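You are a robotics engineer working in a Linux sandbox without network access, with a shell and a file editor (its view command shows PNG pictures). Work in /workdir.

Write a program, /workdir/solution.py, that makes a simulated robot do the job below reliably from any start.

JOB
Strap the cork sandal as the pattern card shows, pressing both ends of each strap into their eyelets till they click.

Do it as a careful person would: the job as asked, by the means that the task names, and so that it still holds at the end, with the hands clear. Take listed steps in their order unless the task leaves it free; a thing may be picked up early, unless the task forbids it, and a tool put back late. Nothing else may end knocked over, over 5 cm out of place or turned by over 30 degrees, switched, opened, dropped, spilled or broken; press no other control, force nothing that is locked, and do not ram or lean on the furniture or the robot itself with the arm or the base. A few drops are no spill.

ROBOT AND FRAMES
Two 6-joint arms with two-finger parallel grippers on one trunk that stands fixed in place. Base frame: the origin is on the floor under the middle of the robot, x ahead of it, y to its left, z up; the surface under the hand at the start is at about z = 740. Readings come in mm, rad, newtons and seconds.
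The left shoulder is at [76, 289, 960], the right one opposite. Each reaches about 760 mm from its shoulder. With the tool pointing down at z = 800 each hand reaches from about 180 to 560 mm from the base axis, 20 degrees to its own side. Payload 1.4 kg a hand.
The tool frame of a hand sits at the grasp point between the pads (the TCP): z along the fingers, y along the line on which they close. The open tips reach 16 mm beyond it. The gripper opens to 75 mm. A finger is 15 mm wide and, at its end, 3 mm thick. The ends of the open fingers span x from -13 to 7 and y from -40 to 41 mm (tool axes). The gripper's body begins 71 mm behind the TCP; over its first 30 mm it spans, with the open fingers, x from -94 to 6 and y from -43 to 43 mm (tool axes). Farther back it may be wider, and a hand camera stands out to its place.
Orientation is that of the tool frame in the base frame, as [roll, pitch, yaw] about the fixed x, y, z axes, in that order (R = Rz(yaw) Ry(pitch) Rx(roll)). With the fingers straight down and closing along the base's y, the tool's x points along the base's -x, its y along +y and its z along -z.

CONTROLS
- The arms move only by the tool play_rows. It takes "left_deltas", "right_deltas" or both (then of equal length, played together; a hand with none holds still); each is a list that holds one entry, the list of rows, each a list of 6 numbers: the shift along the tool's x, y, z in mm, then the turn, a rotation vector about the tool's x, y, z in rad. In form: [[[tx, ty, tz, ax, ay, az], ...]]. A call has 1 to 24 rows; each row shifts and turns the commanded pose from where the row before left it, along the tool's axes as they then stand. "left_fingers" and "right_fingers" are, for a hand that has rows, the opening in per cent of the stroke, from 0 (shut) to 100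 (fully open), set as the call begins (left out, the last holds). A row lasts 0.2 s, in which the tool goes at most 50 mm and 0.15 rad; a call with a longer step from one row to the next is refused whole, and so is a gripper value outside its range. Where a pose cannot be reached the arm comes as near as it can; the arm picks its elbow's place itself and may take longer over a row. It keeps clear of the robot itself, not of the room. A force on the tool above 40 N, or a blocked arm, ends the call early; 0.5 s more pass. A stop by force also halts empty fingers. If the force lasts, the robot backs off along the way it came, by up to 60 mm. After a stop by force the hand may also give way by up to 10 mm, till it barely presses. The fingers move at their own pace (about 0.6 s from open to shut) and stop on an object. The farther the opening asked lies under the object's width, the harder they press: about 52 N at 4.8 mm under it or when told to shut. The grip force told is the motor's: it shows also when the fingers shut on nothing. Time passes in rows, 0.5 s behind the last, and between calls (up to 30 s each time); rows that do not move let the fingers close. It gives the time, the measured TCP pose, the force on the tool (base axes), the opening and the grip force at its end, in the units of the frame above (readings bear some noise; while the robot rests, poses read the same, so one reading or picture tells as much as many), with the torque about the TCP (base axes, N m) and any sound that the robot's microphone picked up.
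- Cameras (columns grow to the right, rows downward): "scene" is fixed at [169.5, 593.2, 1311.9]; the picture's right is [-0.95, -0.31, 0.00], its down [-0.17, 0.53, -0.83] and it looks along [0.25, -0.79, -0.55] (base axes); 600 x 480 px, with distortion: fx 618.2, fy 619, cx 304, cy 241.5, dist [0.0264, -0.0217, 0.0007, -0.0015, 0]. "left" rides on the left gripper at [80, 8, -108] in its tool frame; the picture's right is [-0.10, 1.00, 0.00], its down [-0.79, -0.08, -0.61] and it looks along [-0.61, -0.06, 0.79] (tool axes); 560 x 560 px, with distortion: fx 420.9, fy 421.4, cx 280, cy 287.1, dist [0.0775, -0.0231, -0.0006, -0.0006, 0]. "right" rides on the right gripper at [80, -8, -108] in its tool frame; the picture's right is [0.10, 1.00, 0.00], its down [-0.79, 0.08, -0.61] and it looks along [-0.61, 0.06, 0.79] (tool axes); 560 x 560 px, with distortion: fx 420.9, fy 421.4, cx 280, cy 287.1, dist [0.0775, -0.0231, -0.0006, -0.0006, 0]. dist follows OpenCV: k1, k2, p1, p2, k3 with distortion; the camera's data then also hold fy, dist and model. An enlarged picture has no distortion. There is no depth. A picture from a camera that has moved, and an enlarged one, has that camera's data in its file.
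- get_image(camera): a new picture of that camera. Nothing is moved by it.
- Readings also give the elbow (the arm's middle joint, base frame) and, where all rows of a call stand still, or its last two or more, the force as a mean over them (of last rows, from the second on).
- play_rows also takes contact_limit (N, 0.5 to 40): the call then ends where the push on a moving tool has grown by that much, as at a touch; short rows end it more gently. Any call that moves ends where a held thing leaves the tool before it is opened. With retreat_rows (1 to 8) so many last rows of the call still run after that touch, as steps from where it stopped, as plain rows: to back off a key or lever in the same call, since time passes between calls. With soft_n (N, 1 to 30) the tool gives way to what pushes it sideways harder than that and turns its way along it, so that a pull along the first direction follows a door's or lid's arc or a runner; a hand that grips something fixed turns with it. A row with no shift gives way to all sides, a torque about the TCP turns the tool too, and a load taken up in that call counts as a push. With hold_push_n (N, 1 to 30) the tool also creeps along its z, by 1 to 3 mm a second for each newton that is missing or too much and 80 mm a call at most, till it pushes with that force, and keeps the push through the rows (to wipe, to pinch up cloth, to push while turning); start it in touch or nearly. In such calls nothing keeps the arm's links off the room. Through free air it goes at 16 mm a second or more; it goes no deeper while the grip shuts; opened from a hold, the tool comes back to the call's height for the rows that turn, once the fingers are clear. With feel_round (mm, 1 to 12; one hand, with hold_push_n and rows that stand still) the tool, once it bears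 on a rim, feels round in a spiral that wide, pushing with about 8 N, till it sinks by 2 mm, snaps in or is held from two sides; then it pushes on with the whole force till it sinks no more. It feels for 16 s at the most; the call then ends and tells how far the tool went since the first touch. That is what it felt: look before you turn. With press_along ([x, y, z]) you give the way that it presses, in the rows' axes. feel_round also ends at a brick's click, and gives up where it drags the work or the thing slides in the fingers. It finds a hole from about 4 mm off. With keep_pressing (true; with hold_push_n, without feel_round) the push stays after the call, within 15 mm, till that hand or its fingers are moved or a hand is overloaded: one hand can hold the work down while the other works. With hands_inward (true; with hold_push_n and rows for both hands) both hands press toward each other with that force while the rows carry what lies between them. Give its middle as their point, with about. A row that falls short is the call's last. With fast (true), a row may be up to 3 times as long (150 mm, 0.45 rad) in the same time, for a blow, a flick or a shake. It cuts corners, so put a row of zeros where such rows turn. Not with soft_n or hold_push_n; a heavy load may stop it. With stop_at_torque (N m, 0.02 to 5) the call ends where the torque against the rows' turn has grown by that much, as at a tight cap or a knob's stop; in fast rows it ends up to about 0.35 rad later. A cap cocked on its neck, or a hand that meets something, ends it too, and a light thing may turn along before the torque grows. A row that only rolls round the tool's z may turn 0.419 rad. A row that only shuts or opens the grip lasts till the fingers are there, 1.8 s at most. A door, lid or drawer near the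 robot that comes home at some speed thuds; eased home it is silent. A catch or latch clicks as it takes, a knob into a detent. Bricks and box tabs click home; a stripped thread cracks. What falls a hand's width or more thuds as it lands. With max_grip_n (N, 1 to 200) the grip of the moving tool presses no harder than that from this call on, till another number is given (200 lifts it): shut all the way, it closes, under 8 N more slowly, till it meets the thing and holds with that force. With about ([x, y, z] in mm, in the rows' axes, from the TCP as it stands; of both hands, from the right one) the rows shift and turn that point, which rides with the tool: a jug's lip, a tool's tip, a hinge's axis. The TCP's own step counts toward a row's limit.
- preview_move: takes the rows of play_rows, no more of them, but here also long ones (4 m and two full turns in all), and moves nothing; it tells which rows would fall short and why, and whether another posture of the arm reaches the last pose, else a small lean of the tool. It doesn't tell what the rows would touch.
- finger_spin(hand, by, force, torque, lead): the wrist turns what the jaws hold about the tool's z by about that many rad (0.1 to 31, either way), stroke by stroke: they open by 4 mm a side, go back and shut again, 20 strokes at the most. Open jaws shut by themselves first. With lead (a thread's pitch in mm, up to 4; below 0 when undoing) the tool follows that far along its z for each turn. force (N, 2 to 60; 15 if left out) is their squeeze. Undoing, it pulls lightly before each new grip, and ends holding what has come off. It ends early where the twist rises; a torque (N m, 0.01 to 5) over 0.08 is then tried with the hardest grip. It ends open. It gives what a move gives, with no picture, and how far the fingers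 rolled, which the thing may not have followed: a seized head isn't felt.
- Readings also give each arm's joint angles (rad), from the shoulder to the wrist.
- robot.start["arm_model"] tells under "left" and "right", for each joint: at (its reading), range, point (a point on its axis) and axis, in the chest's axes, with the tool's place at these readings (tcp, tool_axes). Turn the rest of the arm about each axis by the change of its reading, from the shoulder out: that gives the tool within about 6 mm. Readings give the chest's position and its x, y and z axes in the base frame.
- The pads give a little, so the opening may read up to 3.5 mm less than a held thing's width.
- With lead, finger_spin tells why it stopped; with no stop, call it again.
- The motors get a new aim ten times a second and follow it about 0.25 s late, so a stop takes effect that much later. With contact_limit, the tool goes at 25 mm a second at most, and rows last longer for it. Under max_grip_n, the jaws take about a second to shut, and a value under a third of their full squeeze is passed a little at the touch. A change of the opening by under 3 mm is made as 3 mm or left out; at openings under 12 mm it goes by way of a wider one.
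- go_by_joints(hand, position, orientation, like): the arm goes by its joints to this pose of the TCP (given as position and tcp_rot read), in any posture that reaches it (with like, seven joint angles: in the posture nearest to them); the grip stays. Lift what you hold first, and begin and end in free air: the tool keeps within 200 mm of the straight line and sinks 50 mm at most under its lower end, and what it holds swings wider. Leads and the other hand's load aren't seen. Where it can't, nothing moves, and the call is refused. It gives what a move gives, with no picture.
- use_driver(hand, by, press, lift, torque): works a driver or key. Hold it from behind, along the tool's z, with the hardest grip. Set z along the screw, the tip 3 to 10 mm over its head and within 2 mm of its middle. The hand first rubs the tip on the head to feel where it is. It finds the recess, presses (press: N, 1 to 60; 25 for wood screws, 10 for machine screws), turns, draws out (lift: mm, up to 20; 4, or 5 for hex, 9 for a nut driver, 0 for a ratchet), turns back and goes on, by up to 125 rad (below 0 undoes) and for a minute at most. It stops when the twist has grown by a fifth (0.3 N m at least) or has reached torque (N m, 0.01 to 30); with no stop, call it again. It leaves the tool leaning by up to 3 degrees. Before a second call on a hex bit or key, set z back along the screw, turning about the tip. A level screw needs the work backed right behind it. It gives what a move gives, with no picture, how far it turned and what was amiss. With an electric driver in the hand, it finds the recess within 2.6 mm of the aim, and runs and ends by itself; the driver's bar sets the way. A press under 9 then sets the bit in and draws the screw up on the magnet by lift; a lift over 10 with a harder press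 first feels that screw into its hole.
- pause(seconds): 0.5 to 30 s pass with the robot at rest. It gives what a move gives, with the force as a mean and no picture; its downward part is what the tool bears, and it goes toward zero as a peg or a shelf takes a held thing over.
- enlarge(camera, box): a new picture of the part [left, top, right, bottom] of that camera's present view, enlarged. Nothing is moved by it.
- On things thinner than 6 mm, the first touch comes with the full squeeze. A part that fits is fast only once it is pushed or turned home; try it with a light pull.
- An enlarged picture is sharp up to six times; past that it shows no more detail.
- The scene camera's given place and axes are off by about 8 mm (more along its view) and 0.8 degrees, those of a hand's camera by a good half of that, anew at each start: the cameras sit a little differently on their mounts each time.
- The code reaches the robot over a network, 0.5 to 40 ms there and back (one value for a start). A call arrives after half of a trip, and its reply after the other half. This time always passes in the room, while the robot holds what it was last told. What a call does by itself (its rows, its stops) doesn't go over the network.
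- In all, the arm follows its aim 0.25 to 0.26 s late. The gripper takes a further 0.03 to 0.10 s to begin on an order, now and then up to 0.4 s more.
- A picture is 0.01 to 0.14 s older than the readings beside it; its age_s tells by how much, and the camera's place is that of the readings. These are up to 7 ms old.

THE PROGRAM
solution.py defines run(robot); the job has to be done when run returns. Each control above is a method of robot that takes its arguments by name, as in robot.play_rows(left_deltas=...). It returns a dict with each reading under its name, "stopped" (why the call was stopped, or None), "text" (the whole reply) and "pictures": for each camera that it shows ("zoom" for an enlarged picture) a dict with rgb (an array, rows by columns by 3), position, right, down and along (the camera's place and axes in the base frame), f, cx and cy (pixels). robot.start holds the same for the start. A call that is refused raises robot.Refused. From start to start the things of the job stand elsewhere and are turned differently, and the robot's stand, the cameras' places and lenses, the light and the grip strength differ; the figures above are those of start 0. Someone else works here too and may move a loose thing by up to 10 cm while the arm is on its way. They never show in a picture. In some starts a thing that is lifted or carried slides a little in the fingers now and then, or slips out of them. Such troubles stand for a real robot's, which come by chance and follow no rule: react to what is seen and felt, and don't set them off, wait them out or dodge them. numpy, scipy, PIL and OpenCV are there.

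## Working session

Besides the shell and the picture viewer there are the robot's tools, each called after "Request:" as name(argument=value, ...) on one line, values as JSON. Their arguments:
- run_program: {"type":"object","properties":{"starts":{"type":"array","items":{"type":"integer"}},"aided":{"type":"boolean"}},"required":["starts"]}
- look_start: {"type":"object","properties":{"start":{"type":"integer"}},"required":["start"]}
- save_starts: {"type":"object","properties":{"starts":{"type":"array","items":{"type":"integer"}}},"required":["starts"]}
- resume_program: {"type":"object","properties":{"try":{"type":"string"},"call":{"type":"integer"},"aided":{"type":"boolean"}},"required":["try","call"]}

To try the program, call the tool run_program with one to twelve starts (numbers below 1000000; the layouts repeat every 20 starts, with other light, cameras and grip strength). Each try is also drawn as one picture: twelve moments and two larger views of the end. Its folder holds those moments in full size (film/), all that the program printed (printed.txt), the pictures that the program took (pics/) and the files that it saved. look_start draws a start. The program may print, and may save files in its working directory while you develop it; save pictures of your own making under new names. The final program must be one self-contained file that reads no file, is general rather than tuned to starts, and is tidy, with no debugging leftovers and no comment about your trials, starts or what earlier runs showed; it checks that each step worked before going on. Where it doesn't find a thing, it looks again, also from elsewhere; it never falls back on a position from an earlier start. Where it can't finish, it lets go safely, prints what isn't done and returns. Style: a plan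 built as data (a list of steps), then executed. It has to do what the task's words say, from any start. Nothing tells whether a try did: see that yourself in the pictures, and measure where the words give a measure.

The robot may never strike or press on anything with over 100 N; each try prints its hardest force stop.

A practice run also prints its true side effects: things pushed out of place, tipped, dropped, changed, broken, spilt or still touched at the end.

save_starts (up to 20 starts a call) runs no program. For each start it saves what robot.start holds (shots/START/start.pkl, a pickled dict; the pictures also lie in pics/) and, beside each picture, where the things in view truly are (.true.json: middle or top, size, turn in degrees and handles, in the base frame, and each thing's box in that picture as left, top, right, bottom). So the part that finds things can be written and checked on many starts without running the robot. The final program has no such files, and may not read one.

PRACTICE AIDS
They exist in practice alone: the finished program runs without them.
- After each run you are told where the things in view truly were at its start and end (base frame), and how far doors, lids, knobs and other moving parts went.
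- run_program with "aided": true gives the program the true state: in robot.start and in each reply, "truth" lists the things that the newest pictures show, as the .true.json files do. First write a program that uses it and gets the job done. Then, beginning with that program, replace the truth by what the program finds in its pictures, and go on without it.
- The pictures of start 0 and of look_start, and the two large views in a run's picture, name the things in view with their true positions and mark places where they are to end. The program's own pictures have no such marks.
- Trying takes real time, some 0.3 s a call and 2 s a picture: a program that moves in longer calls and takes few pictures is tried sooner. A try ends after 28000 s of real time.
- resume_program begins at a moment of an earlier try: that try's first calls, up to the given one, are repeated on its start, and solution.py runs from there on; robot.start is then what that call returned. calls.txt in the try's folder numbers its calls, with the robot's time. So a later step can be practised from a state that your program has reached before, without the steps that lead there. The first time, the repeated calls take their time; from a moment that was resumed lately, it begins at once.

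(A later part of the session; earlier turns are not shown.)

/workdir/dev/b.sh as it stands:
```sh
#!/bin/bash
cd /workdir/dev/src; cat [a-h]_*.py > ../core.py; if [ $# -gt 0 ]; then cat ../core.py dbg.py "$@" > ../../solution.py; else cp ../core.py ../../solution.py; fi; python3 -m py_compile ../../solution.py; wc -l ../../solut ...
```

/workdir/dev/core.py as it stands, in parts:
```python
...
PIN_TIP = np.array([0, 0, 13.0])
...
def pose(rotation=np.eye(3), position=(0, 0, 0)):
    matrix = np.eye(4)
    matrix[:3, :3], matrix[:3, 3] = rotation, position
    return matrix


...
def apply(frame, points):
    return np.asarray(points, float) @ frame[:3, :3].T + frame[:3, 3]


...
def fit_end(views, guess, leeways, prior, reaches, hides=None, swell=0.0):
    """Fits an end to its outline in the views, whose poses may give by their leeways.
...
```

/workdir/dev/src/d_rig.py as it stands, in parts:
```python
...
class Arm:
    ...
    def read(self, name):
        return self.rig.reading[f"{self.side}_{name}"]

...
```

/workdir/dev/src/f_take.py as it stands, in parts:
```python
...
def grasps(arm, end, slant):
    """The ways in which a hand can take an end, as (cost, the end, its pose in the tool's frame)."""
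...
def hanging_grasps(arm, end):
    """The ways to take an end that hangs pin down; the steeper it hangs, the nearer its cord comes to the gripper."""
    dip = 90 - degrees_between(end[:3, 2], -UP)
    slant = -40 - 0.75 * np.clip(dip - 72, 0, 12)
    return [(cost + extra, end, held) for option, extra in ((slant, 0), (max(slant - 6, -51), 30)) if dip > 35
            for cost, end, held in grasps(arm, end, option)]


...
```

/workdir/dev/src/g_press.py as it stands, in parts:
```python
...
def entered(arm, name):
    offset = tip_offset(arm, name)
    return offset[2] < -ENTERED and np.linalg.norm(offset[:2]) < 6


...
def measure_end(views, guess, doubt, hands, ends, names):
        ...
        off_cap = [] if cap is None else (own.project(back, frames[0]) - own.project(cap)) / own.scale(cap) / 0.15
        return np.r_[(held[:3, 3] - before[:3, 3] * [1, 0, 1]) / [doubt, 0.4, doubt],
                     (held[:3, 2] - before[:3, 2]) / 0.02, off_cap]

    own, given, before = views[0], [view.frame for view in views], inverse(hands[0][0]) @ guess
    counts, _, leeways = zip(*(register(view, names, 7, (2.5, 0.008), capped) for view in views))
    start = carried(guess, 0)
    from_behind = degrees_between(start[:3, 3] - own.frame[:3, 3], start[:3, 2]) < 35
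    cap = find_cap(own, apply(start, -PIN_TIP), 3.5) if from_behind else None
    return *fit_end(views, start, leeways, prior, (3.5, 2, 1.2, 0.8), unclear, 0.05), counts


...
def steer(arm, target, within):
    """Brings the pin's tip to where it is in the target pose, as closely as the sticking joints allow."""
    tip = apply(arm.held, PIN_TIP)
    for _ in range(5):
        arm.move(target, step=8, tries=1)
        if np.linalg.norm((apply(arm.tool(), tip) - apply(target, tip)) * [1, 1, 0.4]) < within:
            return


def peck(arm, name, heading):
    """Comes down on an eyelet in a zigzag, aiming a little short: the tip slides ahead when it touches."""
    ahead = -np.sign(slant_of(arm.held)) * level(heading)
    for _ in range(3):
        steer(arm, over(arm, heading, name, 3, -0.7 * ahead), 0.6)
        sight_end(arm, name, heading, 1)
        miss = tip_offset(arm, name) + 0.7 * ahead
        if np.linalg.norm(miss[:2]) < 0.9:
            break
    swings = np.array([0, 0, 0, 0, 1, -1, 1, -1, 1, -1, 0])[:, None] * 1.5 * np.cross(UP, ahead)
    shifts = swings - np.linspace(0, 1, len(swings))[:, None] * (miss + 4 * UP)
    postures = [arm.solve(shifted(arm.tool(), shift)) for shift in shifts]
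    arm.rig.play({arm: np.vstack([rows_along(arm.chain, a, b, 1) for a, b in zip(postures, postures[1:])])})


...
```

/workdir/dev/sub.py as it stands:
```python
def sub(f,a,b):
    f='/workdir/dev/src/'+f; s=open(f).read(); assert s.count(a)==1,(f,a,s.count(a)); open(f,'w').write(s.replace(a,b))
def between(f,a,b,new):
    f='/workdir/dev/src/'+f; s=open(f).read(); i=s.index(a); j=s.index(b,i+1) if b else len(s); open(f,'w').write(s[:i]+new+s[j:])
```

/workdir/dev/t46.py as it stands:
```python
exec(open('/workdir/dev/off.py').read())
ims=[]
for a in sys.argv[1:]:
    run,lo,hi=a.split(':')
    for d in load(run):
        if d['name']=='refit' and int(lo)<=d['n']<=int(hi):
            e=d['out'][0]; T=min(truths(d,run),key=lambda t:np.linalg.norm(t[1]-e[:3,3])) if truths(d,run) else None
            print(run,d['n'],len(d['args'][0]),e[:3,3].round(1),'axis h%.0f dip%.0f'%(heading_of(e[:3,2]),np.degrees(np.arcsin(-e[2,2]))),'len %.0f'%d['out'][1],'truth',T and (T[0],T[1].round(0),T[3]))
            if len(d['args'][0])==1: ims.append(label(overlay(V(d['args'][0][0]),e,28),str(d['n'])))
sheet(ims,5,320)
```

```bash
cd /workdir && cat > /tmp/e.py <<'E'
exec(open('/workdir/dev/sub.py').read())
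sub('g_press.py','''apply(start, -PIN_TIP), 3.5) if from_behind else None
    return *fit_end(views, start, leeways, prior, (3.5, 2, 1.2, 0.8), unclear, 0.05), counts
''','''apply(start, -PIN_TIP), 2 * doubt) if from_behind else None
    fits = []
    for slide in np.array([(0, 0, 0), (0, 0, 2), (0, 0, -2), (1.6, 0, 0), (-1.6, 0, 0)]) * doubt:
        fits.append(fit_end(views, start @ pose(position=slide), leeways, prior, (3.5, 2, 1.2, 0.8), unclear, 0.05))
        if fits[-1][2][1] > 30:
            break
    return *max(fits, key=lambda fit: sum(fit[2])), counts
''')
sub('g_press.py','''def peck(arm, name, heading):
    """Comes down on an eyelet in a zigzag, aiming a little short: the tip slides ahead when it touches."""''',
'''def peck(arm, name, heading, short):
    """Comes down on an eyelet in a zigzag, aiming short by so much: the tip slides ahead when it touches."""''')
sub('g_press.py','3, -0.7 * ahead), 0.6)','3, -short * ahead), 0.6)')
sub('g_press.py','+ 0.7 * ahead','+ short * ahead')
sub('g_press.py','''        for _ in range(5):
            if not entered(arm, name):''','''        for short in (0.7, 0.7, 2.2, -0.8, 3.7, -2.3):
            if not entered(arm, name):''')
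sub('g_press.py','peck(arm, name, heading)\n','peck(arm, name, heading, short)\n')
E
python3 /tmp/e.py; dev/b.sh x4.py; python3 dev/t61.py 032_start{43,47} | tail -12; python3 dev/t30.py 0 2>&1 | tail -12
```

```text
1699 ../../solution.py
('r+', np.False_) [0.9  1.29]
('r+', np.True_) [3.75 3.93]
('r-', np.False_) [0.71 1.38]
('r-', np.True_) [3.55 3.78]
('x+', np.False_) [0.05 0.1 ]
('x+', np.True_) [0.12 0.15]
('x-', np.False_) [0.02 0.04]
('x-', np.True_) [0.21 0.28]
('z+', np.False_) [0.04 0.19]
('z+', np.True_) [0.18 0.35]
('z-', np.False_) [0.05 0.56]
('z-', np.True_) [0.22 0.32]
layout 0 [335. -69. 772.]
Traceback (most recent call last):
  File "/workdir/dev/t30.py", line 10, in <module>
    free=present(a,col); cost,_,held=min(grasps(b,free,-40),key=lambda w:w[0]); T=free@inverse(held)
  File "<string>", line 1276, in present
  File "<string>", line 1262, in hanging_grasps
UnboundLocalError: cannot access local variable 'end' where it is not associated with a value
```

```bash
cd /workdir && cat > /tmp/e.py <<'E'
exec(open('/workdir/dev/sub.py').read())
sub('f_take.py','''    return [(cost + extra, end, held) for option, extra in ((slant, 0), (max(slant - 6, -51), 30)) if dip > 35
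            for cost, end, held in grasps(arm, end, option)]''','''    return [(cost + extra, end, held) for option, extra in ((slant, 0), (max(slant - 6, -51), 30)) if dip > 35
            for cost, _, held in grasps(arm, end, option)]''')
E
python3 /tmp/e.py; dev/b.sh x4.py; sed -i 's/grasps(b,free,-40)/hanging_grasps(b,free)/' dev/t30.py; cat dev/t30.py; python3 dev/t30.py 0 3 7 2>&1 | tail -32 | cut -c1-220
```

```text
1699 ../../solution.py
exec(open('/workdir/dev/mock.py').read())
def info(arm,T,o=None): return 'h%4d m%.2f r%3d c%3d'%(tool_heading(T),arm.margin(T),room(arm,T,OPENING,o),clearance(T,OPENING,400))
for n in [int(a) for a in sys.argv[1:]]:
    rig,c,ends=mock(n); print('layout',n,c)
    for col,A,B in PATTERN:
        t0=time.time(); a=rig.left if A[1]=='L' else rig.right; b=rig.other(a)
        ways=[w for end in ends(col) for w in grasps(a,end,45)]
        cost,end,held=min(ways,key=lambda w:w[0]); T=end@inverse(held); s='%-5s pick %3d a%d y%4d spin%3d %s'%(col,cost,held[1,3],end[1,3],np.degrees(np.arcsin(T[2,1])),info(a,T))
        a.move(shifted(T,150*UP)); a.fingers(0); a.held=hold(45)
        free=present(a,col); cost,_,held=min(hanging_grasps(b,free),key=lambda w:w[0]); T=free@inverse(held)
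        s+=' | pres %s %s | take %3d spin%3d %s'%(a.tool()[:3,3].round(),info(a,a.tool()),cost,np.degrees(np.arcsin(T[2,1])),info(b,T))
        b.move(T); b.fingers(0); b.held=hold(-40)
        h=stance(a,A); lead=over(a,h,A,0); E=escort_pose(b,A,lead); rig.move({a:lead,b:E}); eye=(E@b.eye())[:3,3]
        s+='\n        first %s | escort %s wrap %d aside %d at %s'%(info(a,over(a,h,A,-10)),info(b,E),degrees_between(level(tool_heading(E)),(EYELETS[A]-(E@b.held)[:3,3])*[1,1,0]),(heading_of(EYELETS[A]-eye)-h+90)%180-90,((E@b.held)[:3,3]-EYELETS[A]).round())
        rig.filled.add(A); a.held=None; a.fingers(OPENING); a.move(backed_off(a.tool(),60)); retire(a)
        h=stance(b,B); b.move(over(b,h,B,0)); s+=' | second %s'%info(b,over(b,h,B,-10))
        d=look_from(a,EYELETS[B],slanting(h-a.sign*70,30),260); s+=' | obs aside %d dip %d dist %d sight %d'%((heading_of(d)-h+90)%180-90,90-degrees_between(d,-UP),np.linalg.norm(d),sight_room(a,EYELETS[B]-d,EYELETS[B]))
        rig.filled.add(B); b.held=None; b.fingers(OPENING); b.move(backed_off(b.tool(),60)); retire(a); retire(b)
        print(s,'t%.0f'%(time.time()-t0))
layout 0 [335. -69. 772.]
red   pick  74 a3 y -78 spin  0 h  16 m0.35 r 15 c  3 | pres [-57. -31. 119.] h -74 m0.55 r 60 c 95 | take  67 spin  0 h -75 m0.51 r  6 c 77
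        first h -75 m0.57 r  6 c  4 | escort h -78 m0.61 r 10 c 37 wrap 42 aside 9 at [-58.  41.  35.] | second h -51 m0.56 r 63 c  5 | obs aside 68 dip 24 dist 319 sight 12 t8
white pick  41 a0 y 151 spin  0 h  -7 m0.61 r 23 c  3 | pres [-24.  29. 145.] h  54 m0.45 r 72 c121 | take  32 spin  0 h  54 m0.70 r 12 c 77
        first h  69 m0.33 r 16 c  4 | escort h  57 m0.70 r 12 c 52 wrap 41 aside 5 at [ 12. -78.  49.] | second h  59 m0.66 r 11 c  5 | obs aside -77 dip 24 dist 320 sight 11 t10
green pick  36 a0 y-171 spin  0 h  -1 m0.64 r 72 c  3 | pres [-27. -61. 166.] h -74 m0.53 r 92 c142 | take  12 spin  0 h -75 m0.57 r 30 c 77
        first h -75 m0.62 r 19 c  4 | escort h-106 m0.60 r 21 c 57 wrap 30 aside -20 at [-23.  85.  55.] | second h -57 m0.64 r 25 c  5 | obs aside -60 dip 24 dist 320 sight 14 t10
black pick  28 a0 y 141 spin  0 h  17 m0.60 r 27 c  3 | pres [-25.  60. 192.] h  65 m0.39 r 93 c168 | take  11 spin  0 h  70 m0.45 r 19 c 77
        first h  59 m0.33 r 23 c  2 | escort h 113 m0.42 r 22 c 64 wrap 32 aside 40 at [-17. -98.  62.] | second h  87 m0.45 r 21 c  5 | obs aside 82 dip 34 dist 319 sight 12 t11
layout 3 [ 435. -119.  772.]
red   pick  35 a0 y-112 spin  0 h  -3 m0.66 r102 c  3 | pres [-27. -31. 119.] h -74 m0.46 r181 c 95 | take  94 spin  3 h -69 m0.26 r  4 c 76
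        first h -75 m0.35 r  6 c  4 | escort h -78 m0.42 r 10 c 37 wrap 42 aside 9 at [-58.  41.  35.] | second h -51 m0.34 r 63 c  5 | obs aside 68 dip 23 dist 320 sight 12 t6
white pick  30 a0 y 207 spin  0 h  14 m0.49 r100 c  3 | pres [-25.  60. 145.] h  65 m0.31 r 96 c121 | take  37 spin  0 h  65 m0.58 r 12 c 77
        first h  72 m0.25 r 15 c  4 | escort h  57 m0.56 r 10 c 52 wrap 44 aside 3 at [ 16. -77.  49.] | second h  59 m0.52 r 11 c  5 | obs aside -77 dip 23 dist 320 sight 11 t10
green pick  39 a0 y-159 spin  0 h   4 m0.67 r 67 c  3 | pres [-27. -31. 166.] h -74 m0.30 r 83 c142 | take  12 spin  0 h -75 m0.42 r 30 c 77
        first h -75 m0.46 r 19 c  4 | escort h-106 m0.39 r 21 c 57 wrap 30 aside -20 at [-23.  85.  55.] | second h -51 m0.46 r 23 c  5 | obs aside -88 dip 34 dist 320 sight 12 t9
black pick  44 a0 y  99 spin  0 h -13 m0.45 r 20 c  3 | pres [-55.  60. 192.] h  65 m0.35 r 91 c168 | take   3 spin -1 h  53 m0.51 r 35 c 77
        first h  63 m0.31 r 25 c  2 | escort h 106 m0.30 r 20 c 64 wrap 32 aside 32 at [-26. -85.  62.] | second h  51 m0.54 r 22 c  5 | obs aside -83 dip 23 dist 320 sight 15 t11
layout 7 [335.  31. 772.]
red   pick  31 a0 y-109 spin  0 h -12 m0.62 r 79 c  3 | pres [-55. -30. 119.] h -65 m0.36 r 79 c 95 | take  63 spin  0 h -65 m0.64 r  6 c 77
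        first h -75 m0.31 r  7 c  4 | escort h -64 m0.63 r 10 c 37 wrap 38 aside 21 at [-64.  30.  35.] | second h -51 m0.66 r 63 c  5 | obs aside 68 dip 24 dist 320 sight 12 t8
white pick  22 a0 y 206 spin  0 h  29 m0.69 r 69 c  3 | pres [-27.  61. 145.] h  74 m0.54 r 90 c121 | take  42 spin  0 h  74 m0.55 r 12 c 77
        first h  75 m0.52 r 17 c  4 | escort h  57 m0.64 r 13 c 52 wrap 37 aside -2 at [  7. -79.  49.] | second h  59 m0.59 r 11 c  5 | obs aside -77 dip 24 dist 320 sight 11 t9
green pick  37 a0 y-159 spin  0 h   0 m0.65 r 63 c  3 | pres [-25. -60. 166.] h -64 m0.53 r 95 c142 | take   7 spin  0 h -65 m0.69 r 30 c 77
        first h -72 m0.28 r 18 c  4 | escort h-106 m0.66 r 19 c 57 wrap 33 aside -23 at [-27.  84.  55.] | second h -57 m0.58 r 25 c  5 | obs aside -82 dip 34 dist 320 sight 12 t10
black pick  38 a0 y 150 spin  0 h  -1 m0.67 r 56 c  3 | pres [-27.  31. 192.] h  75 m0.41 r 90 c168 | take  10 spin  0 h  69 m0.60 r 27 c 77
        first h  75 m0.34 r 29 c  4 | escort h 113 m0.68 r 24 c 64 wrap 37 aside 23 at [-26. -96.  62.] | second h  87 m0.69 r 21 c  5 | obs aside 67 dip 34 dist 319 sight 12 t12
```

Request:
run_program(starts=[46,47,45,48,50,51,53,54], aided=true)

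```text
start 46: the program ran to its end; ended at 774 s after 631 calls; force stops 0; side effects: none; picture: runs/033_start46/film.png
truly, at the start (base frame, mm): red strap middle [336.0, -175.0, 744.0]; red strap end middle [258.0, -163.0, 746.0], turned -99.0 degrees; red strap end middle [414.0, -186.0, 746.0], turned -98.0 degrees; white strap middle [348.0, 69.0, 744.0]; white strap end middle [262.0, 86.0, 746.0], turned -101.0 degrees; white strap end middle [435.0, 52.0, 746.0], turned -101.0 degrees; green strap middle [380.0, -273.0, 744.0]; green strap end middle [285.0, -247.0, 746.0], turned -105.0 degrees; green strap end middle [475.0, -298.0, 746.0], turned -105.0 degrees; black strap middle [389.0, 37.0, 743.0]; black strap end middle [278.0, 41.0, 746.0], turned -92.0 degrees; black strap end middle [499.0, 33.0, 746.0], turned -92.0 degrees; heel tip middle [296.0, 214.0, 762.0], turned 180.0 degrees; cork sandal sole middle [385.0, -69.0, 760.0], turned 0.0 degrees; heel plate middle [374.0, 214.0, 759.0], turned 180.0 degrees; block heel middle [449.0, 214.0, 764.0], turned 180.0 degrees
truly, at the end (base frame, mm): red strap middle [440.0, -68.0, 811.0]; red strap end middle [458.0, -35.0, 775.0], turned -160.0 degrees; red strap end middle [414.0, -103.0, 775.0], turned -162.0 degrees; white strap middle [438.0, -70.0, 818.0]; white strap end middle [458.0, -100.0, 775.0], turned -40.0 degrees; white strap end middle [414.0, -37.0, 775.0], turned -2.0 degrees; green strap middle [375.0, -69.0, 826.0]; green strap end middle [369.0, -53.0, 775.0], turned -149.0 degrees; green strap end middle [370.0, -95.0, 775.0], turned -154.0 degrees; black strap middle [314.0, -80.0, 831.0]; black strap end middle [315.0, -91.0, 775.0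], turned -33.0 degrees; black strap end middle [315.0, -49.0, 775.0], turned -16.0 degrees; unsoled court shoe middle [375.0, 421.0, 830.0], turned -180.0 degrees; cork filler middle [307.0, 302.0, 759.0], turned -180.0 degrees; heel tip middle [296.0, 214.0, 762.0], turned 180.0 degrees; parts board middle [375.0, 262.0, 752.0], turned -90.0 degrees
All straps are in.
631 calls

start 47: the program ran to its end; ended at 739 s after 611 calls; force stops 0; side effects: none; picture: runs/033_start47/film.png
truly, at the start (base frame, mm): red strap middle [356.0, -61.0, 744.0]; red strap end middle [279.0, -43.0, 746.0], turned -103.0 degrees; red strap end middle [433.0, -78.0, 746.0], turned -103.0 degrees; white strap middle [371.0, 198.0, 746.0]; white strap end middle [297.0, 151.0, 746.0], turned -50.0 degrees; white strap end middle [450.0, 237.0, 746.0], turned -65.0 degrees; green strap middle [320.0, -122.0, 744.0]; green strap end middle [223.0, -115.0, 746.0], turned -94.0 degrees; green strap end middle [418.0, -128.0, 746.0], turned -94.0 degrees; black strap middle [345.0, 181.0, 743.0]; black strap end middle [234.0, 185.0, 746.0], turned -92.0 degrees; black strap end middle [455.0, 181.0, 746.0], turned -88.0 degrees; cork sandal sole middle [335.0, 31.0, 760.0], turned 0.0 degrees; heel tip middle [246.0, 314.0, 762.0], turned 180.0 degrees; heel plate middle [324.0, 314.0, 759.0], turned 180.0 degrees; block heel middle [399.0, 314.0, 764.0], turned 180.0 degrees
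truly, at the end (base frame, mm): red strap middle [389.0, 32.0, 811.0]; red strap end middle [408.0, 66.0, 775.0], turned -160.0 degrees; red strap end middle [364.0, -3.0, 775.0], turned -161.0 degrees; white strap middle [384.0, 30.0, 819.0]; white strap end middle [408.0, 1.0, 775.0], turned 58.0 degrees; white strap end middle [364.0, 63.0, 775.0], turned -65.0 degrees; green strap middle [320.0, 33.0, 826.0]; green strap end middle [319.0, 47.0, 775.0], turned -162.0 degrees; green strap end middle [320.0, 5.0, 775.0], turned -150.0 degrees; black strap middle [263.0, 19.0, 831.0]; black strap end middle [266.0, 9.0, 775.0], turned -13.0 degrees; black strap end middle [265.0, 51.0, 775.0], turned -10.0 degrees; heel plate middle [324.0, 314.0, 759.0], turned 180.0 degrees; heel block middle [370.0, -330.0, 762.0], turned -90.0 degrees; parts board middle [325.0, 362.0, 752.0], turned -90.0 degrees; knurled wheel middle [385.0, -415.0, 774.0], turned 89.0 degrees
All straps are in.
611 calls

start 45: the program ran to its end; ended at 682 s after 555 calls; force stops 0; side effects: none; picture: runs/033_start45/film.png
truly, at the start (base frame, mm): red strap middle [468.0, -138.0, 744.0]; red strap end middle [390.0, -154.0, 746.0], turned -78.0 degrees; red strap end middle [545.0, -122.0, 746.0], turned -78.0 degrees; white strap middle [439.0, 154.0, 744.0]; white strap end middle [353.0, 137.0, 746.0], turned -79.0 degrees; white strap end middle [526.0, 171.0, 746.0], turned -79.0 degrees; green strap middle [437.0, -217.0, 744.0]; green strap end middle [339.0, -219.0, 746.0], turned -89.0 degrees; green strap end middle [535.0, -214.0, 746.0], turned -89.0 degrees; black strap middle [421.0, 77.0, 743.0]; black strap end middle [311.0, 71.0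, 746.0], turned -87.0 degrees; black strap end middle [532.0, 83.0, 746.0], turned -87.0 degrees; stretcher handle middle [250.0, -438.0, 766.0], turned 90.0 degrees; spindle rest middle [250.0, -540.0, 752.0], turned -90.0 degrees; cone spindle middle [250.0, -576.0, 766.0], turned 90.0 degrees; heel tip middle [346.0, 264.0, 762.0], turned 180.0 degrees
truly, at the end (base frame, mm): red strap middle [490.0, -18.0, 811.0]; red strap end middle [508.0, 15.0, 775.0], turned -145.0 degrees; red strap end middle [464.0, -53.0, 775.0], turned -168.0 degrees; white strap middle [489.0, -19.0, 818.0]; white strap end middle [508.0, -50.0, 775.0], turned -41.0 degrees; white strap end middle [464.0, 12.0, 775.0], turned 3.0 degrees; green strap middle [421.0, -16.0, 826.0]; green strap end middle [419.0, -3.0, 775.0], turned -152.0 degrees; green strap end middle [420.0, -45.0, 775.0], turned -158.0 degrees; black strap middle [364.0, -31.0, 831.0]; black strap end middle [365.0, -41.0, 775.0], turned -37.0 degrees; black strap end middle [366.0, 2.0, 775.0], turned -8.0 degrees; cork filler middle [357.0, 352.0, 759.0], turned -180.0 degrees; heel tip middle [346.0, 264.0, 762.0], turned 180.0 degrees; stretcher handle middle [250.0, -438.0, 766.0], turned 90.0 degrees; unsoled court shoe middle [425.0, 471.0, 830.0], turned -180.0 degrees
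All straps are in.
555 calls

start 48: the program ran to its end; ended at 688 s after 572 calls; force stops 0; side effects: none; picture: runs/033_start48/film.png
truly, at the start (base frame, mm): red strap middle [417.0, -208.0, 744.0]; red strap end middle [338.0, -202.0, 746.0], turned -94.0 degrees; red strap end middle [496.0, -214.0, 746.0], turned -94.0 degrees; white strap middle [399.0, 86.0, 744.0]; white strap end middle [311.0, 94.0, 746.0], turned -95.0 degrees; white strap end middle [486.0, 79.0, 746.0], turned -95.0 degrees; green strap middle [436.0, -292.0, 744.0]; green strap end middle [341.0, -268.0, 746.0], turned -104.0 degrees; green strap end middle [531.0, -315.0, 746.0], turned -104.0 degrees; black strap middle [418.0, -21.0, 743.0]; black strap end middle [310.0, 3.0, 746.0], turned -102.0 degrees; black strap end middle [526.0, -43.0, 746.0], turned -102.0 degrees; heel tip middle [346.0, 164.0, 762.0], turned -180.0 degrees; cork sandal sole middle [435.0, -119.0, 760.0], turned 0.0 degrees; heel plate middle [424.0, 164.0, 759.0], turned -180.0 degrees; cork filler middle [357.0, 252.0, 759.0], turned -180.0 degrees
truly, at the end (base frame, mm): red strap middle [491.0, -118.0, 812.0]; red strap end middle [508.0, -85.0, 775.0], turned -162.0 degrees; red strap end middle [464.0, -153.0, 775.0], turned -157.0 degrees; white strap middle [489.0, -119.0, 818.0]; white strap end middle [508.0, -150.0, 775.0], turned -51.0 degrees; white strap end middle [464.0, -87.0, 775.0], turned -4.0 degrees; green strap middle [421.0, -118.0, 827.0]; green strap end middle [420.0, -102.0, 775.0], turned -148.0 degrees; green strap end middle [420.0, -145.0, 775.0], turned -154.0 degrees; black strap middle [363.0, -130.0, 831.0]; black strap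 end middle [365.0, -141.0, 775.0], turned -55.0 degrees; black strap end middle [366.0, -98.0, 775.0], turned -31.0 degrees; unsoled court shoe middle [425.0, 371.0, 830.0], turned -180.0 degrees; cork filler middle [357.0, 252.0, 759.0], turned -180.0 degrees; heel tip middle [346.0, 164.0, 762.0], turned -180.0 degrees; leather sole middle [425.0, 495.0, 782.0], turned -180.0 degrees
All straps are in.
572 calls

start 50: the program ran to its end; ended at 826 s after 728 calls; force stops 0; side effects: none; picture: runs/033_start50/film.png
truly, at the start (base frame, mm): red strap middle [344.0, -162.0, 744.0]; red strap end middle [265.0, -168.0, 746.0], turned -85.0 degrees; red strap end middle [422.0, -155.0, 746.0], turned -85.0 degrees; white strap middle [363.0, 111.0, 744.0]; white strap end middle [276.0, 125.0, 746.0], turned -99.0 degrees; white strap end middle [450.0, 98.0, 746.0], turned -99.0 degrees; green strap middle [302.0, -255.0, 744.0]; green strap end middle [398.0, -276.0, 746.0], turned -103.0 degrees; black strap middle [325.0, 19.0, 743.0]; black strap end middle [214.0, 14.0, 746.0], turned -88.0 degrees; black strap end middle [435.0, 23.0, 746.0], turned -88.0 degrees; cork sandal sole middle [335.0, -69.0, 760.0], turned 0.0 degrees; heel tip middle [246.0, 214.0, 762.0], turned -180.0 degrees; heel plate middle [324.0, 214.0, 759.0], turned -180.0 degrees; heel block middle [370.0, -430.0, 762.0], turned -90.0 degrees; block heel middle [399.0, 214.0, 764.0], turned -180.0 degrees
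truly, at the end (base frame, mm): red strap middle [391.0, -67.0, 812.0]; red strap end middle [408.0, -34.0, 775.0], turned -137.0 degrees; red strap end middle [364.0, -102.0, 775.0], turned -157.0 degrees; white strap middle [389.0, -68.0, 818.0]; white strap end middle [408.0, -99.0, 775.0], turned -43.0 degrees; white strap end middle [364.0, -36.0, 775.0], turned -6.0 degrees; green strap middle [324.0, -67.0, 826.0]; green strap end middle [319.0, -52.0, 775.0], turned -154.0 degrees; green strap end middle [320.0, -94.0, 775.0], turned -155.0 degrees; black strap middle [302.0, 124.0, 748.0]; black strap end middle [306.0, 23.0, 746.0], turned -156.0 degrees; black strap end middle [351.0, 169.0, 746.0], turned 18.0 degrees; unsoled court shoe middle [325.0, 421.0, 830.0], turned -180.0 degrees; cork filler middle [260.0, 306.0, 759.0], turned -179.0 degrees; heel tip middle [250.0, 218.0, 762.0], turned -180.0 degrees; parts board middle [328.0, 267.0, 752.0], turned -89.0 degrees
Could not take the black strap's other end: the strap's end is no longer where it was seen
Could not take the black strap's other end: the fingers missed the barrel
Could not pick up the black strap: the strap's end is no longer where it was seen
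Could not pick up the black strap: the strap's end is no longer where it was seen
Could not pick up the black strap: the strap's end is no longer where it was seen
Could not pick up the black strap: the strap's end is no longer where it was seen
Could not pick up the black strap: the strap's end is no longer where it was seen
Could not pick up the black strap: the strap's end is no longer where it was seen
Not done: eyelet 4L (black), eyelet 4R (black)
728 calls

start 51: the program ran to its end; ended at 713 s after 600 calls; force stops 0; side effects: none; picture: runs/033_start51/film.png
truly, at the start (base frame, mm): red strap middle [363.0, -177.0, 746.0]; red strap end middle [289.0, -206.0, 746.0], turned -67.0 degrees; red strap end middle [437.0, -150.0, 746.0], turned -70.0 degrees; white strap middle [365.0, 97.0, 745.0]; white strap end middle [293.0, 46.0, 746.0], turned -53.0 degrees; white strap end middle [439.0, 145.0, 746.0], turned -59.0 degrees; green strap middle [318.0, -187.0, 743.0]; green strap end middle [221.0, -175.0, 746.0], turned -96.0 degrees; green strap end middle [415.0, -199.0, 746.0], turned -97.0 degrees; black strap middle [332.0, 63.0, 743.0]; black strap end middle [222.0, 74.0, 746.0], turned -94.0 degrees; black strap end middle [441.0, 51.0, 746.0], turned -97.0 degrees; heel tip middle [246.0, 214.0, 762.0], turned -180.0 degrees; cork sandal sole middle [335.0, -69.0, 760.0], turned 0.0 degrees; heel plate middle [324.0, 214.0, 759.0], turned -180.0 degrees; heel block middle [370.0, -430.0, 762.0], turned -90.0 degrees
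truly, at the end (base frame, mm): red strap middle [392.0, -69.0, 811.0]; red strap end middle [409.0, -35.0, 775.0], turned -127.0 degrees; red strap end middle [365.0, -103.0, 775.0], turned 175.0 degrees; white strap middle [390.0, -70.0, 818.0]; white strap end middle [409.0, -101.0, 775.0], turned -34.0 degrees; white strap end middle [365.0, -38.0, 775.0], turned -8.0 degrees; green strap middle [325.0, -68.0, 826.0]; green strap end middle [321.0, -53.0, 775.0], turned -135.0 degrees; green strap end middle [321.0, -95.0, 775.0], turned -171.0 degrees; black strap middle [264.0, -78.0, 832.0]; black strap end middle [266.0, -91.0, 775.0], turned -52.0 degrees; black strap end middle [267.0, -49.0, 775.0], turned -18.0 degrees; unsoled court shoe middle [325.0, 421.0, 830.0], turned -180.0 degrees; cork filler middle [257.0, 302.0, 759.0], turned -180.0 degrees; rubber tread middle [387.0, 302.0, 760.0], turned -180.0 degrees; heel tip middle [246.0, 214.0, 762.0], turned -180.0 degrees
All straps are in.
600 calls

start 53: the program ran to its end; ended at 782 s after 633 calls; force stops 0; side effects: none; picture: runs/033_start53/film.png
truly, at the start (base frame, mm): red strap middle [286.0, -153.0, 744.0]; red strap end middle [208.0, -140.0, 746.0], turned -99.0 degrees; red strap end middle [364.0, -164.0, 746.0], turned -99.0 degrees; white strap middle [333.0, 103.0, 744.0]; white strap end middle [247.0, 84.0, 746.0], turned -78.0 degrees; white strap end middle [419.0, 122.0, 746.0], turned -78.0 degrees; green strap middle [340.0, -266.0, 744.0]; green strap end middle [248.0, -234.0, 746.0], turned -109.0 degrees; green strap end middle [433.0, -298.0, 746.0], turned -109.0 degrees; black strap middle [316.0, 21.0, 743.0]; black strap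 end middle [207.0, 3.0, 746.0], turned -81.0 degrees; black strap end middle [425.0, 39.0, 746.0], turned -81.0 degrees; cork sandal sole middle [335.0, -69.0, 760.0], turned 0.0 degrees; heel tip middle [246.0, 214.0, 762.0], turned 180.0 degrees; heel plate middle [324.0, 214.0, 759.0], turned 180.0 degrees; heel block middle [370.0, -430.0, 762.0], turned -90.0 degrees
truly, at the end (base frame, mm): red strap middle [390.0, -68.0, 811.0]; red strap end middle [408.0, -34.0, 775.0], turned -149.0 degrees; red strap end middle [364.0, -103.0, 775.0], turned -166.0 degrees; white strap middle [388.0, -69.0, 818.0]; white strap end middle [408.0, -100.0, 775.0], turned -38.0 degrees; white strap end middle [364.0, -37.0, 775.0], turned -8.0 degrees; green strap middle [320.0, -66.0, 826.0]; green strap end middle [319.0, -52.0, 775.0], turned -166.0 degrees; green strap end middle [320.0, -95.0, 775.0], turned -152.0 degrees; black strap middle [262.0, -80.0, 832.0]; black strap end middle [265.0, -91.0, 775.0], turned -31.0 degrees; black strap end middle [265.0, -49.0, 775.0], turned -21.0 degrees; unsoled court shoe middle [325.0, 421.0, 830.0], turned -180.0 degrees; cork filler middle [257.0, 302.0, 759.0], turned -180.0 degrees; rubber tread middle [387.0, 302.0, 760.0], turned -180.0 degrees; parts board middle [325.0, 262.0, 752.0], turned -90.0 degrees
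All straps are in.
633 calls

start 54: the program ran to its end; ended at 724 s after 611 calls; force stops 0; side effects: none; picture: runs/033_start54/film.png
truly, at the start (base frame, mm): red strap middle [393.0, -149.0, 744.0]; red strap end middle [314.0, -148.0, 746.0], turned -91.0 degrees; red strap end middle [472.0, -150.0, 746.0], turned -91.0 degrees; white strap middle [425.0, 107.0, 744.0]; white strap end middle [350.0, 61.0, 746.0], turned -58.0 degrees; white strap end middle [499.0, 154.0, 746.0], turned -58.0 degrees; green strap middle [398.0, -206.0, 744.0]; green strap end middle [301.0, -193.0, 746.0], turned -98.0 degrees; green strap end middle [495.0, -219.0, 746.0], turned -98.0 degrees; black strap middle [368.0, 52.0, 743.0]; black strap end middle [260.0, 29.0, 746.0], turned -78.0 degrees; black strap end middle [476.0, 75.0, 746.0], turned -78.0 degrees; heel tip middle [296.0, 214.0, 762.0], turned 180.0 degrees; cork sandal sole middle [385.0, -69.0, 760.0], turned 0.0 degrees; heel plate middle [374.0, 214.0, 759.0], turned 180.0 degrees; heel block middle [420.0, -430.0, 762.0], turned -90.0 degrees
truly, at the end (base frame, mm): red strap middle [440.0, -67.0, 812.0]; red strap end middle [458.0, -34.0, 775.0], turned -160.0 degrees; red strap end middle [415.0, -102.0, 775.0], turned -168.0 degrees; white strap middle [439.0, -69.0, 818.0]; white strap end middle [459.0, -99.0, 775.0], turned -35.0 degrees; white strap end middle [413.0, -37.0, 775.0], turned -3.0 degrees; green strap middle [373.0, -68.0, 826.0]; green strap end middle [369.0, -52.0, 775.0], turned -165.0 degrees; green strap end middle [370.0, -95.0, 775.0], turned -153.0 degrees; black strap middle [315.0, -81.0, 832.0]; black strap end middle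 [316.0, -92.0, 775.0], turned -40.0 degrees; black strap end middle [315.0, -49.0, 775.0], turned -16.0 degrees; unsoled court shoe middle [375.0, 421.0, 830.0], turned -180.0 degrees; cork filler middle [307.0, 302.0, 759.0], turned -180.0 degrees; heel tip middle [296.0, 214.0, 762.0], turned 180.0 degrees; parts board middle [375.0, 262.0, 752.0], turned -90.0 degrees
All straps are in.
611 calls
```

```bash
cd /workdir; sed -n '/pick up the black/,$p' runs/033_start50/trace.txt | cut -c1-170; python3 dev/t46.py 033_start50:470:740 | cut -c1-170 | head -50
```

```text
558 pick up the black strap [('left', 10.2, 45, [0.9, 0.0, -0.3])] t 607.2 76
FAILED the strap's end is no longer where it was seen
578 take the black strap's other end [('left', 10.2, 45, [0.9, 0.0, -0.3])] t 635.7 88
FAILED the fingers missed the barrel
608 take the black strap's other end [('left', 10.2, 45, [0.9, 0.0, -0.3])] t 675.4 99
FAILED the strap's end is no longer where it was seen
633 pick up the black strap [] t 709.7 101
FAILED the strap's end is no longer where it was seen
653 pick up the black strap [] t 732.8 102
FAILED the strap's end is no longer where it was seen
669 pick up the black strap [] t 752.8 104
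FAILED the strap's end is no longer where it was seen
685 pick up the black strap [] t 772.9 105
FAILED the strap's end is no longer where it was seen
704 pick up the black strap [] t 795.4 107
FAILED the strap's end is no longer where it was seen
720 pick up the black strap [] t 816.1 108
033_start50 547 1 [103.5  91.9 -30. ] axis h2 dip0 len 54 truth ('black', array([100.,  92., -26.]), 90)
033_start50 547 1 [ -2.6 281.3 -24.6] axis h-125 dip-0 len 21 truth ('black', array([100.,  92., -26.]), 90)
033_start50 552 1 [106.3  92.8 -28.1] axis h2 dip0 len 27 truth ('black', array([100.,  92., -26.]), 90)
033_start50 554 1 [102.8  92.7 -26.6] axis h2 dip-0 len 35 truth ('black', array([100.,  92., -26.]), 90)
033_start50 573 2 [-77.4 -18.3  67.5] axis h-124 dip58 len 29 truth ('black', array([-81., -19.,  70.]), 8)
033_start50 573 2 [-113.5  -82.2  115.9] axis h18 dip57 len 16 truth ('black', array([-81., -19.,  70.]), 8)
033_start50 573 2 [-73.1 -68.3  83.1] axis h27 dip33 len 15 truth ('black', array([-81., -19.,  70.]), 8)
033_start50 573 2 [-53.4 -67.3  90.1] axis h-154 dip-30 len 14 truth ('black', array([-81., -19.,  70.]), 8)
033_start50 578 1 [-88.8 -14.7  61.3] axis h-134 dip58 len 8 truth ('green', array([-15., -25.,   3.]), 3)
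033_start50 597 2 [-70.5  31.8  37.8] axis h-158 dip89 len 49 truth ('black', array([-75.,  27.,  42.]), 3)
033_start50 597 2 [-54.9 -61.7  71.1] axis h-153 dip-34 len 15 truth ('green', array([-15., -25.,   3.]), 3)
033_start50 597 2 [-24.7 -58.   72.3] axis h-134 dip-26 len 7 truth ('green', array([-15., -25.,   3.]), 3)
033_start50 601 1 [-75.6  29.5  41. ] axis h-146 dip88 len 54 truth ('black', array([-75.,  28.,  42.]), 3)
033_start50 604 1 [-75.6  32.3  40.5] axis h-132 dip86 len 54 truth ('black', array([-75.,  28.,  42.]), 3)
033_start50 629 1 [ 16.6 239.  -28.1] axis h-54 dip0 len 39 truth ('black', array([ 16., 238., -26.]), 82)
033_start50 629 1 [-14.4 282.4 -27.6] axis h-12 dip-0 len 17 truth ('black', array([ 16., 238., -26.]), 82)
033_start50 633 1 [ 15.1 239.6 -26.1] axis h-56 dip0 len 16 truth ('black', array([ 16., 238., -26.]), 82)
033_start50 645 1 [ 16.1 239.3 -28. ] axis h-57 dip0 len 47 truth ('black', array([ 16., 238., -26.]), 82)
033_start50 645 1 [-14.7 282.3 -26.7] axis h-14 dip-0 len 20 truth ('black', array([ 16., 238., -26.]), 82)
033_start50 650 1 [ 13.8 239.  -25.8] axis h-56 dip-0 len 22 truth ('black', array([ 16., 238., -26.]), 82)
033_start50 653 1 [ 13.4 245.4 -25.5] axis h-55 dip-0 len 9 truth ('black', array([ 16., 238., -26.]), 82)
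033_start50 665 1 [ 15.9 238.8 -27.4] axis h-56 dip0 len 47 truth ('black', array([ 16., 238., -26.]), 82)
033_start50 665 1 [-14.5 281.6 -26.3] axis h-14 dip-0 len 17 truth ('black', array([ 16., 238., -26.]), 82)
033_start50 669 1 [ 13.6 242.5 -25.2] axis h-59 dip-0 len 20 truth ('black', array([ 16., 238., -26.]), 82)
033_start50 681 1 [ 16.9 238.4 -26.7] axis h-55 dip0 len 48 truth ('black', array([ 16., 238., -26.]), 82)
033_start50 681 1 [-14.3 308.7 -25.3] axis h11 dip-0 len 19 truth ('black', array([ 16., 238., -26.]), 82)
033_start50 685 1 [ 13.8 242.2 -25. ] axis h-58 dip-0 len 18 truth ('black', array([ 16., 238., -26.]), 82)
033_start50 697 1 [ 16.5 238.1 -26.6] axis h-57 dip0 len 52 truth ('black', array([ 16., 238., -26.]), 82)
033_start50 697 1 [-13.8 281.1 -25.9] axis h-10 dip-0 len 20 truth ('black', array([ 16., 238., -26.]), 82)
033_start50 702 1 [ 14.6 240.3 -26.2] axis h-56 dip-0 len 23 truth ('black', array([ 16., 238., -26.]), 82)
033_start50 704 1 [  6.8 247.1 -22.9] axis h-56 dip-0 len 8 truth ('black', array([ 16., 238., -26.]), 82)
033_start50 716 1 [ 17.  238.7 -26.5] axis h-56 dip0 len 41 truth ('black', array([ 16., 238., -26.]), 82)
033_start50 716 1 [-13.6 282.4 -26.1] axis h-10 dip0 len 21 truth ('black', array([ 16., 238., -26.]), 82)
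033_start50 720 1 [ 17.  236.6 -27.1] axis h-54 dip0 len 19 truth ('black', array([ 16., 238., -26.]), 82)
```

```bash
cd /workdir && for r in runs/033*; do echo $r $(grep "press [1-4]" $r/trace.txt | awk '{printf "%s%s%s:%s ", $3,($4==20?"r":""),($5=="True"?"":"!"),$NF}' | tr -d ']'); done; grep -h "take the black" runs/033*/trace.txt | cut -c1-140
```

```text
runs/033_start45 2R:-10.2 2Rr:-10.3 1L:-11.4 2L:-9.4 2Lr:-10.7 1R:-10.9 3R!:-4.8 3R:-10.4 3L:-10.8 4L:-10.5 4R:-10.5
runs/033_start46 2R: 2Rr: 1L: 2L!: 2L:-10.8 1R:-10.9 3R:-9.7 3Rr:-9.9 3L: 4L: 4Lr:-9.9 4R:-10.1 4Rr:-10.7
runs/033_start47 2R:-9.1 2Rr:-10.7 1L:-11.1 2L:-10.6 1R:-11.3 3R:-9.4 3Rr:-10.6 3L:-9.6 3Lr: 4L!:-11.4 4L:-12.2 4R:-10.5
runs/033_start48 2R:-9.5 2Rr:-10.5 1L:-11.7 2L:-10.7 1R:-10.6 3R!:-4.9 3R:-10.9 3L:-11.4 4L:-11.2 4R:-10.9
runs/033_start50 2R!:-8.1 2R:-10.4 1L:-11.1 2L!: 2L:-10.5 1R: 1Rr:-11.1 3R:-9.1 3Rr: 3L:-10.8
runs/033_start51 2R: 2Rr: 1L:-10.5 2L:-9.8 2Lr:-10.7 1R:-10.9 3R:-10.2 3Rr: 3L:-10.9 4L:-10.7 4R:-8.9 4Rr:-9.9
runs/033_start53 2R:-9.5 2Rr: 1L: 2L:-10.1 2Lr:-9.9 1R:-10.5 3R:-9.3 3Rr:-10.7 3L:-10.5 4L:-9.5 4Lr:-10.7 4R:-10.2 4Rr:-9.9
runs/033_start54 2R:-10.5 1L:-10.8 2L!: 2L:-10.7 1R:-10.6 3R:-9.6 3Rr:-10.4 3L:-11.5 4L:-9.1 4Lr:-10.1 4R:-10.2 4Rr:-9.8
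485 take the black strap's other end [('left', 10.6, 45, [1.5, 0.0, 0.8]), ('right', 10.3, -47, [0.2, 0.0, 0.4])] t 595.5 72
517 take the black strap's other end [('left', 10.6, 45, [0.2, 0.0, 0.5]), ('right', 10.6, -46, [-0.6, 0.0, -0.7])] t 632.5 81
511 take the black strap's other end [('left', 10.4, 45, [1.4, 0.0, -1.2]), ('right', 10.6, -48, [-0.5, 0.0, -0.4])] t 617.6 81
498 take the black strap's other end [('left', 10.4, 45, [1.8, 0.0, -0.5]), ('right', 10.4, -47, [0.5, 0.0, -0.7])] t 599.1 82
578 take the black strap's other end [('left', 10.2, 45, [0.9, 0.0, -0.3])] t 635.7 88
608 take the black strap's other end [('left', 10.2, 45, [0.9, 0.0, -0.3])] t 675.4 99
508 take the black strap's other end [('left', 10.7, 45, [0.9, 0.0, 1.1]), ('right', 10.7, -49, [0.2, 0.0, 0.2])] t 603.6 81
530 take the black strap's other end [('left', 10.6, 45, [0.7, 0.0, -1.5]), ('right', 10.6, -49, [0.7, 0.0, -1.3])] t 648.5 84
506 take the black strap's other end [('left', 10.5, 45, [0.8, 0.0, 0.0]), ('right', 10.5, -48, [0.6, 0.0, 0.4])] t 594.2 78
```

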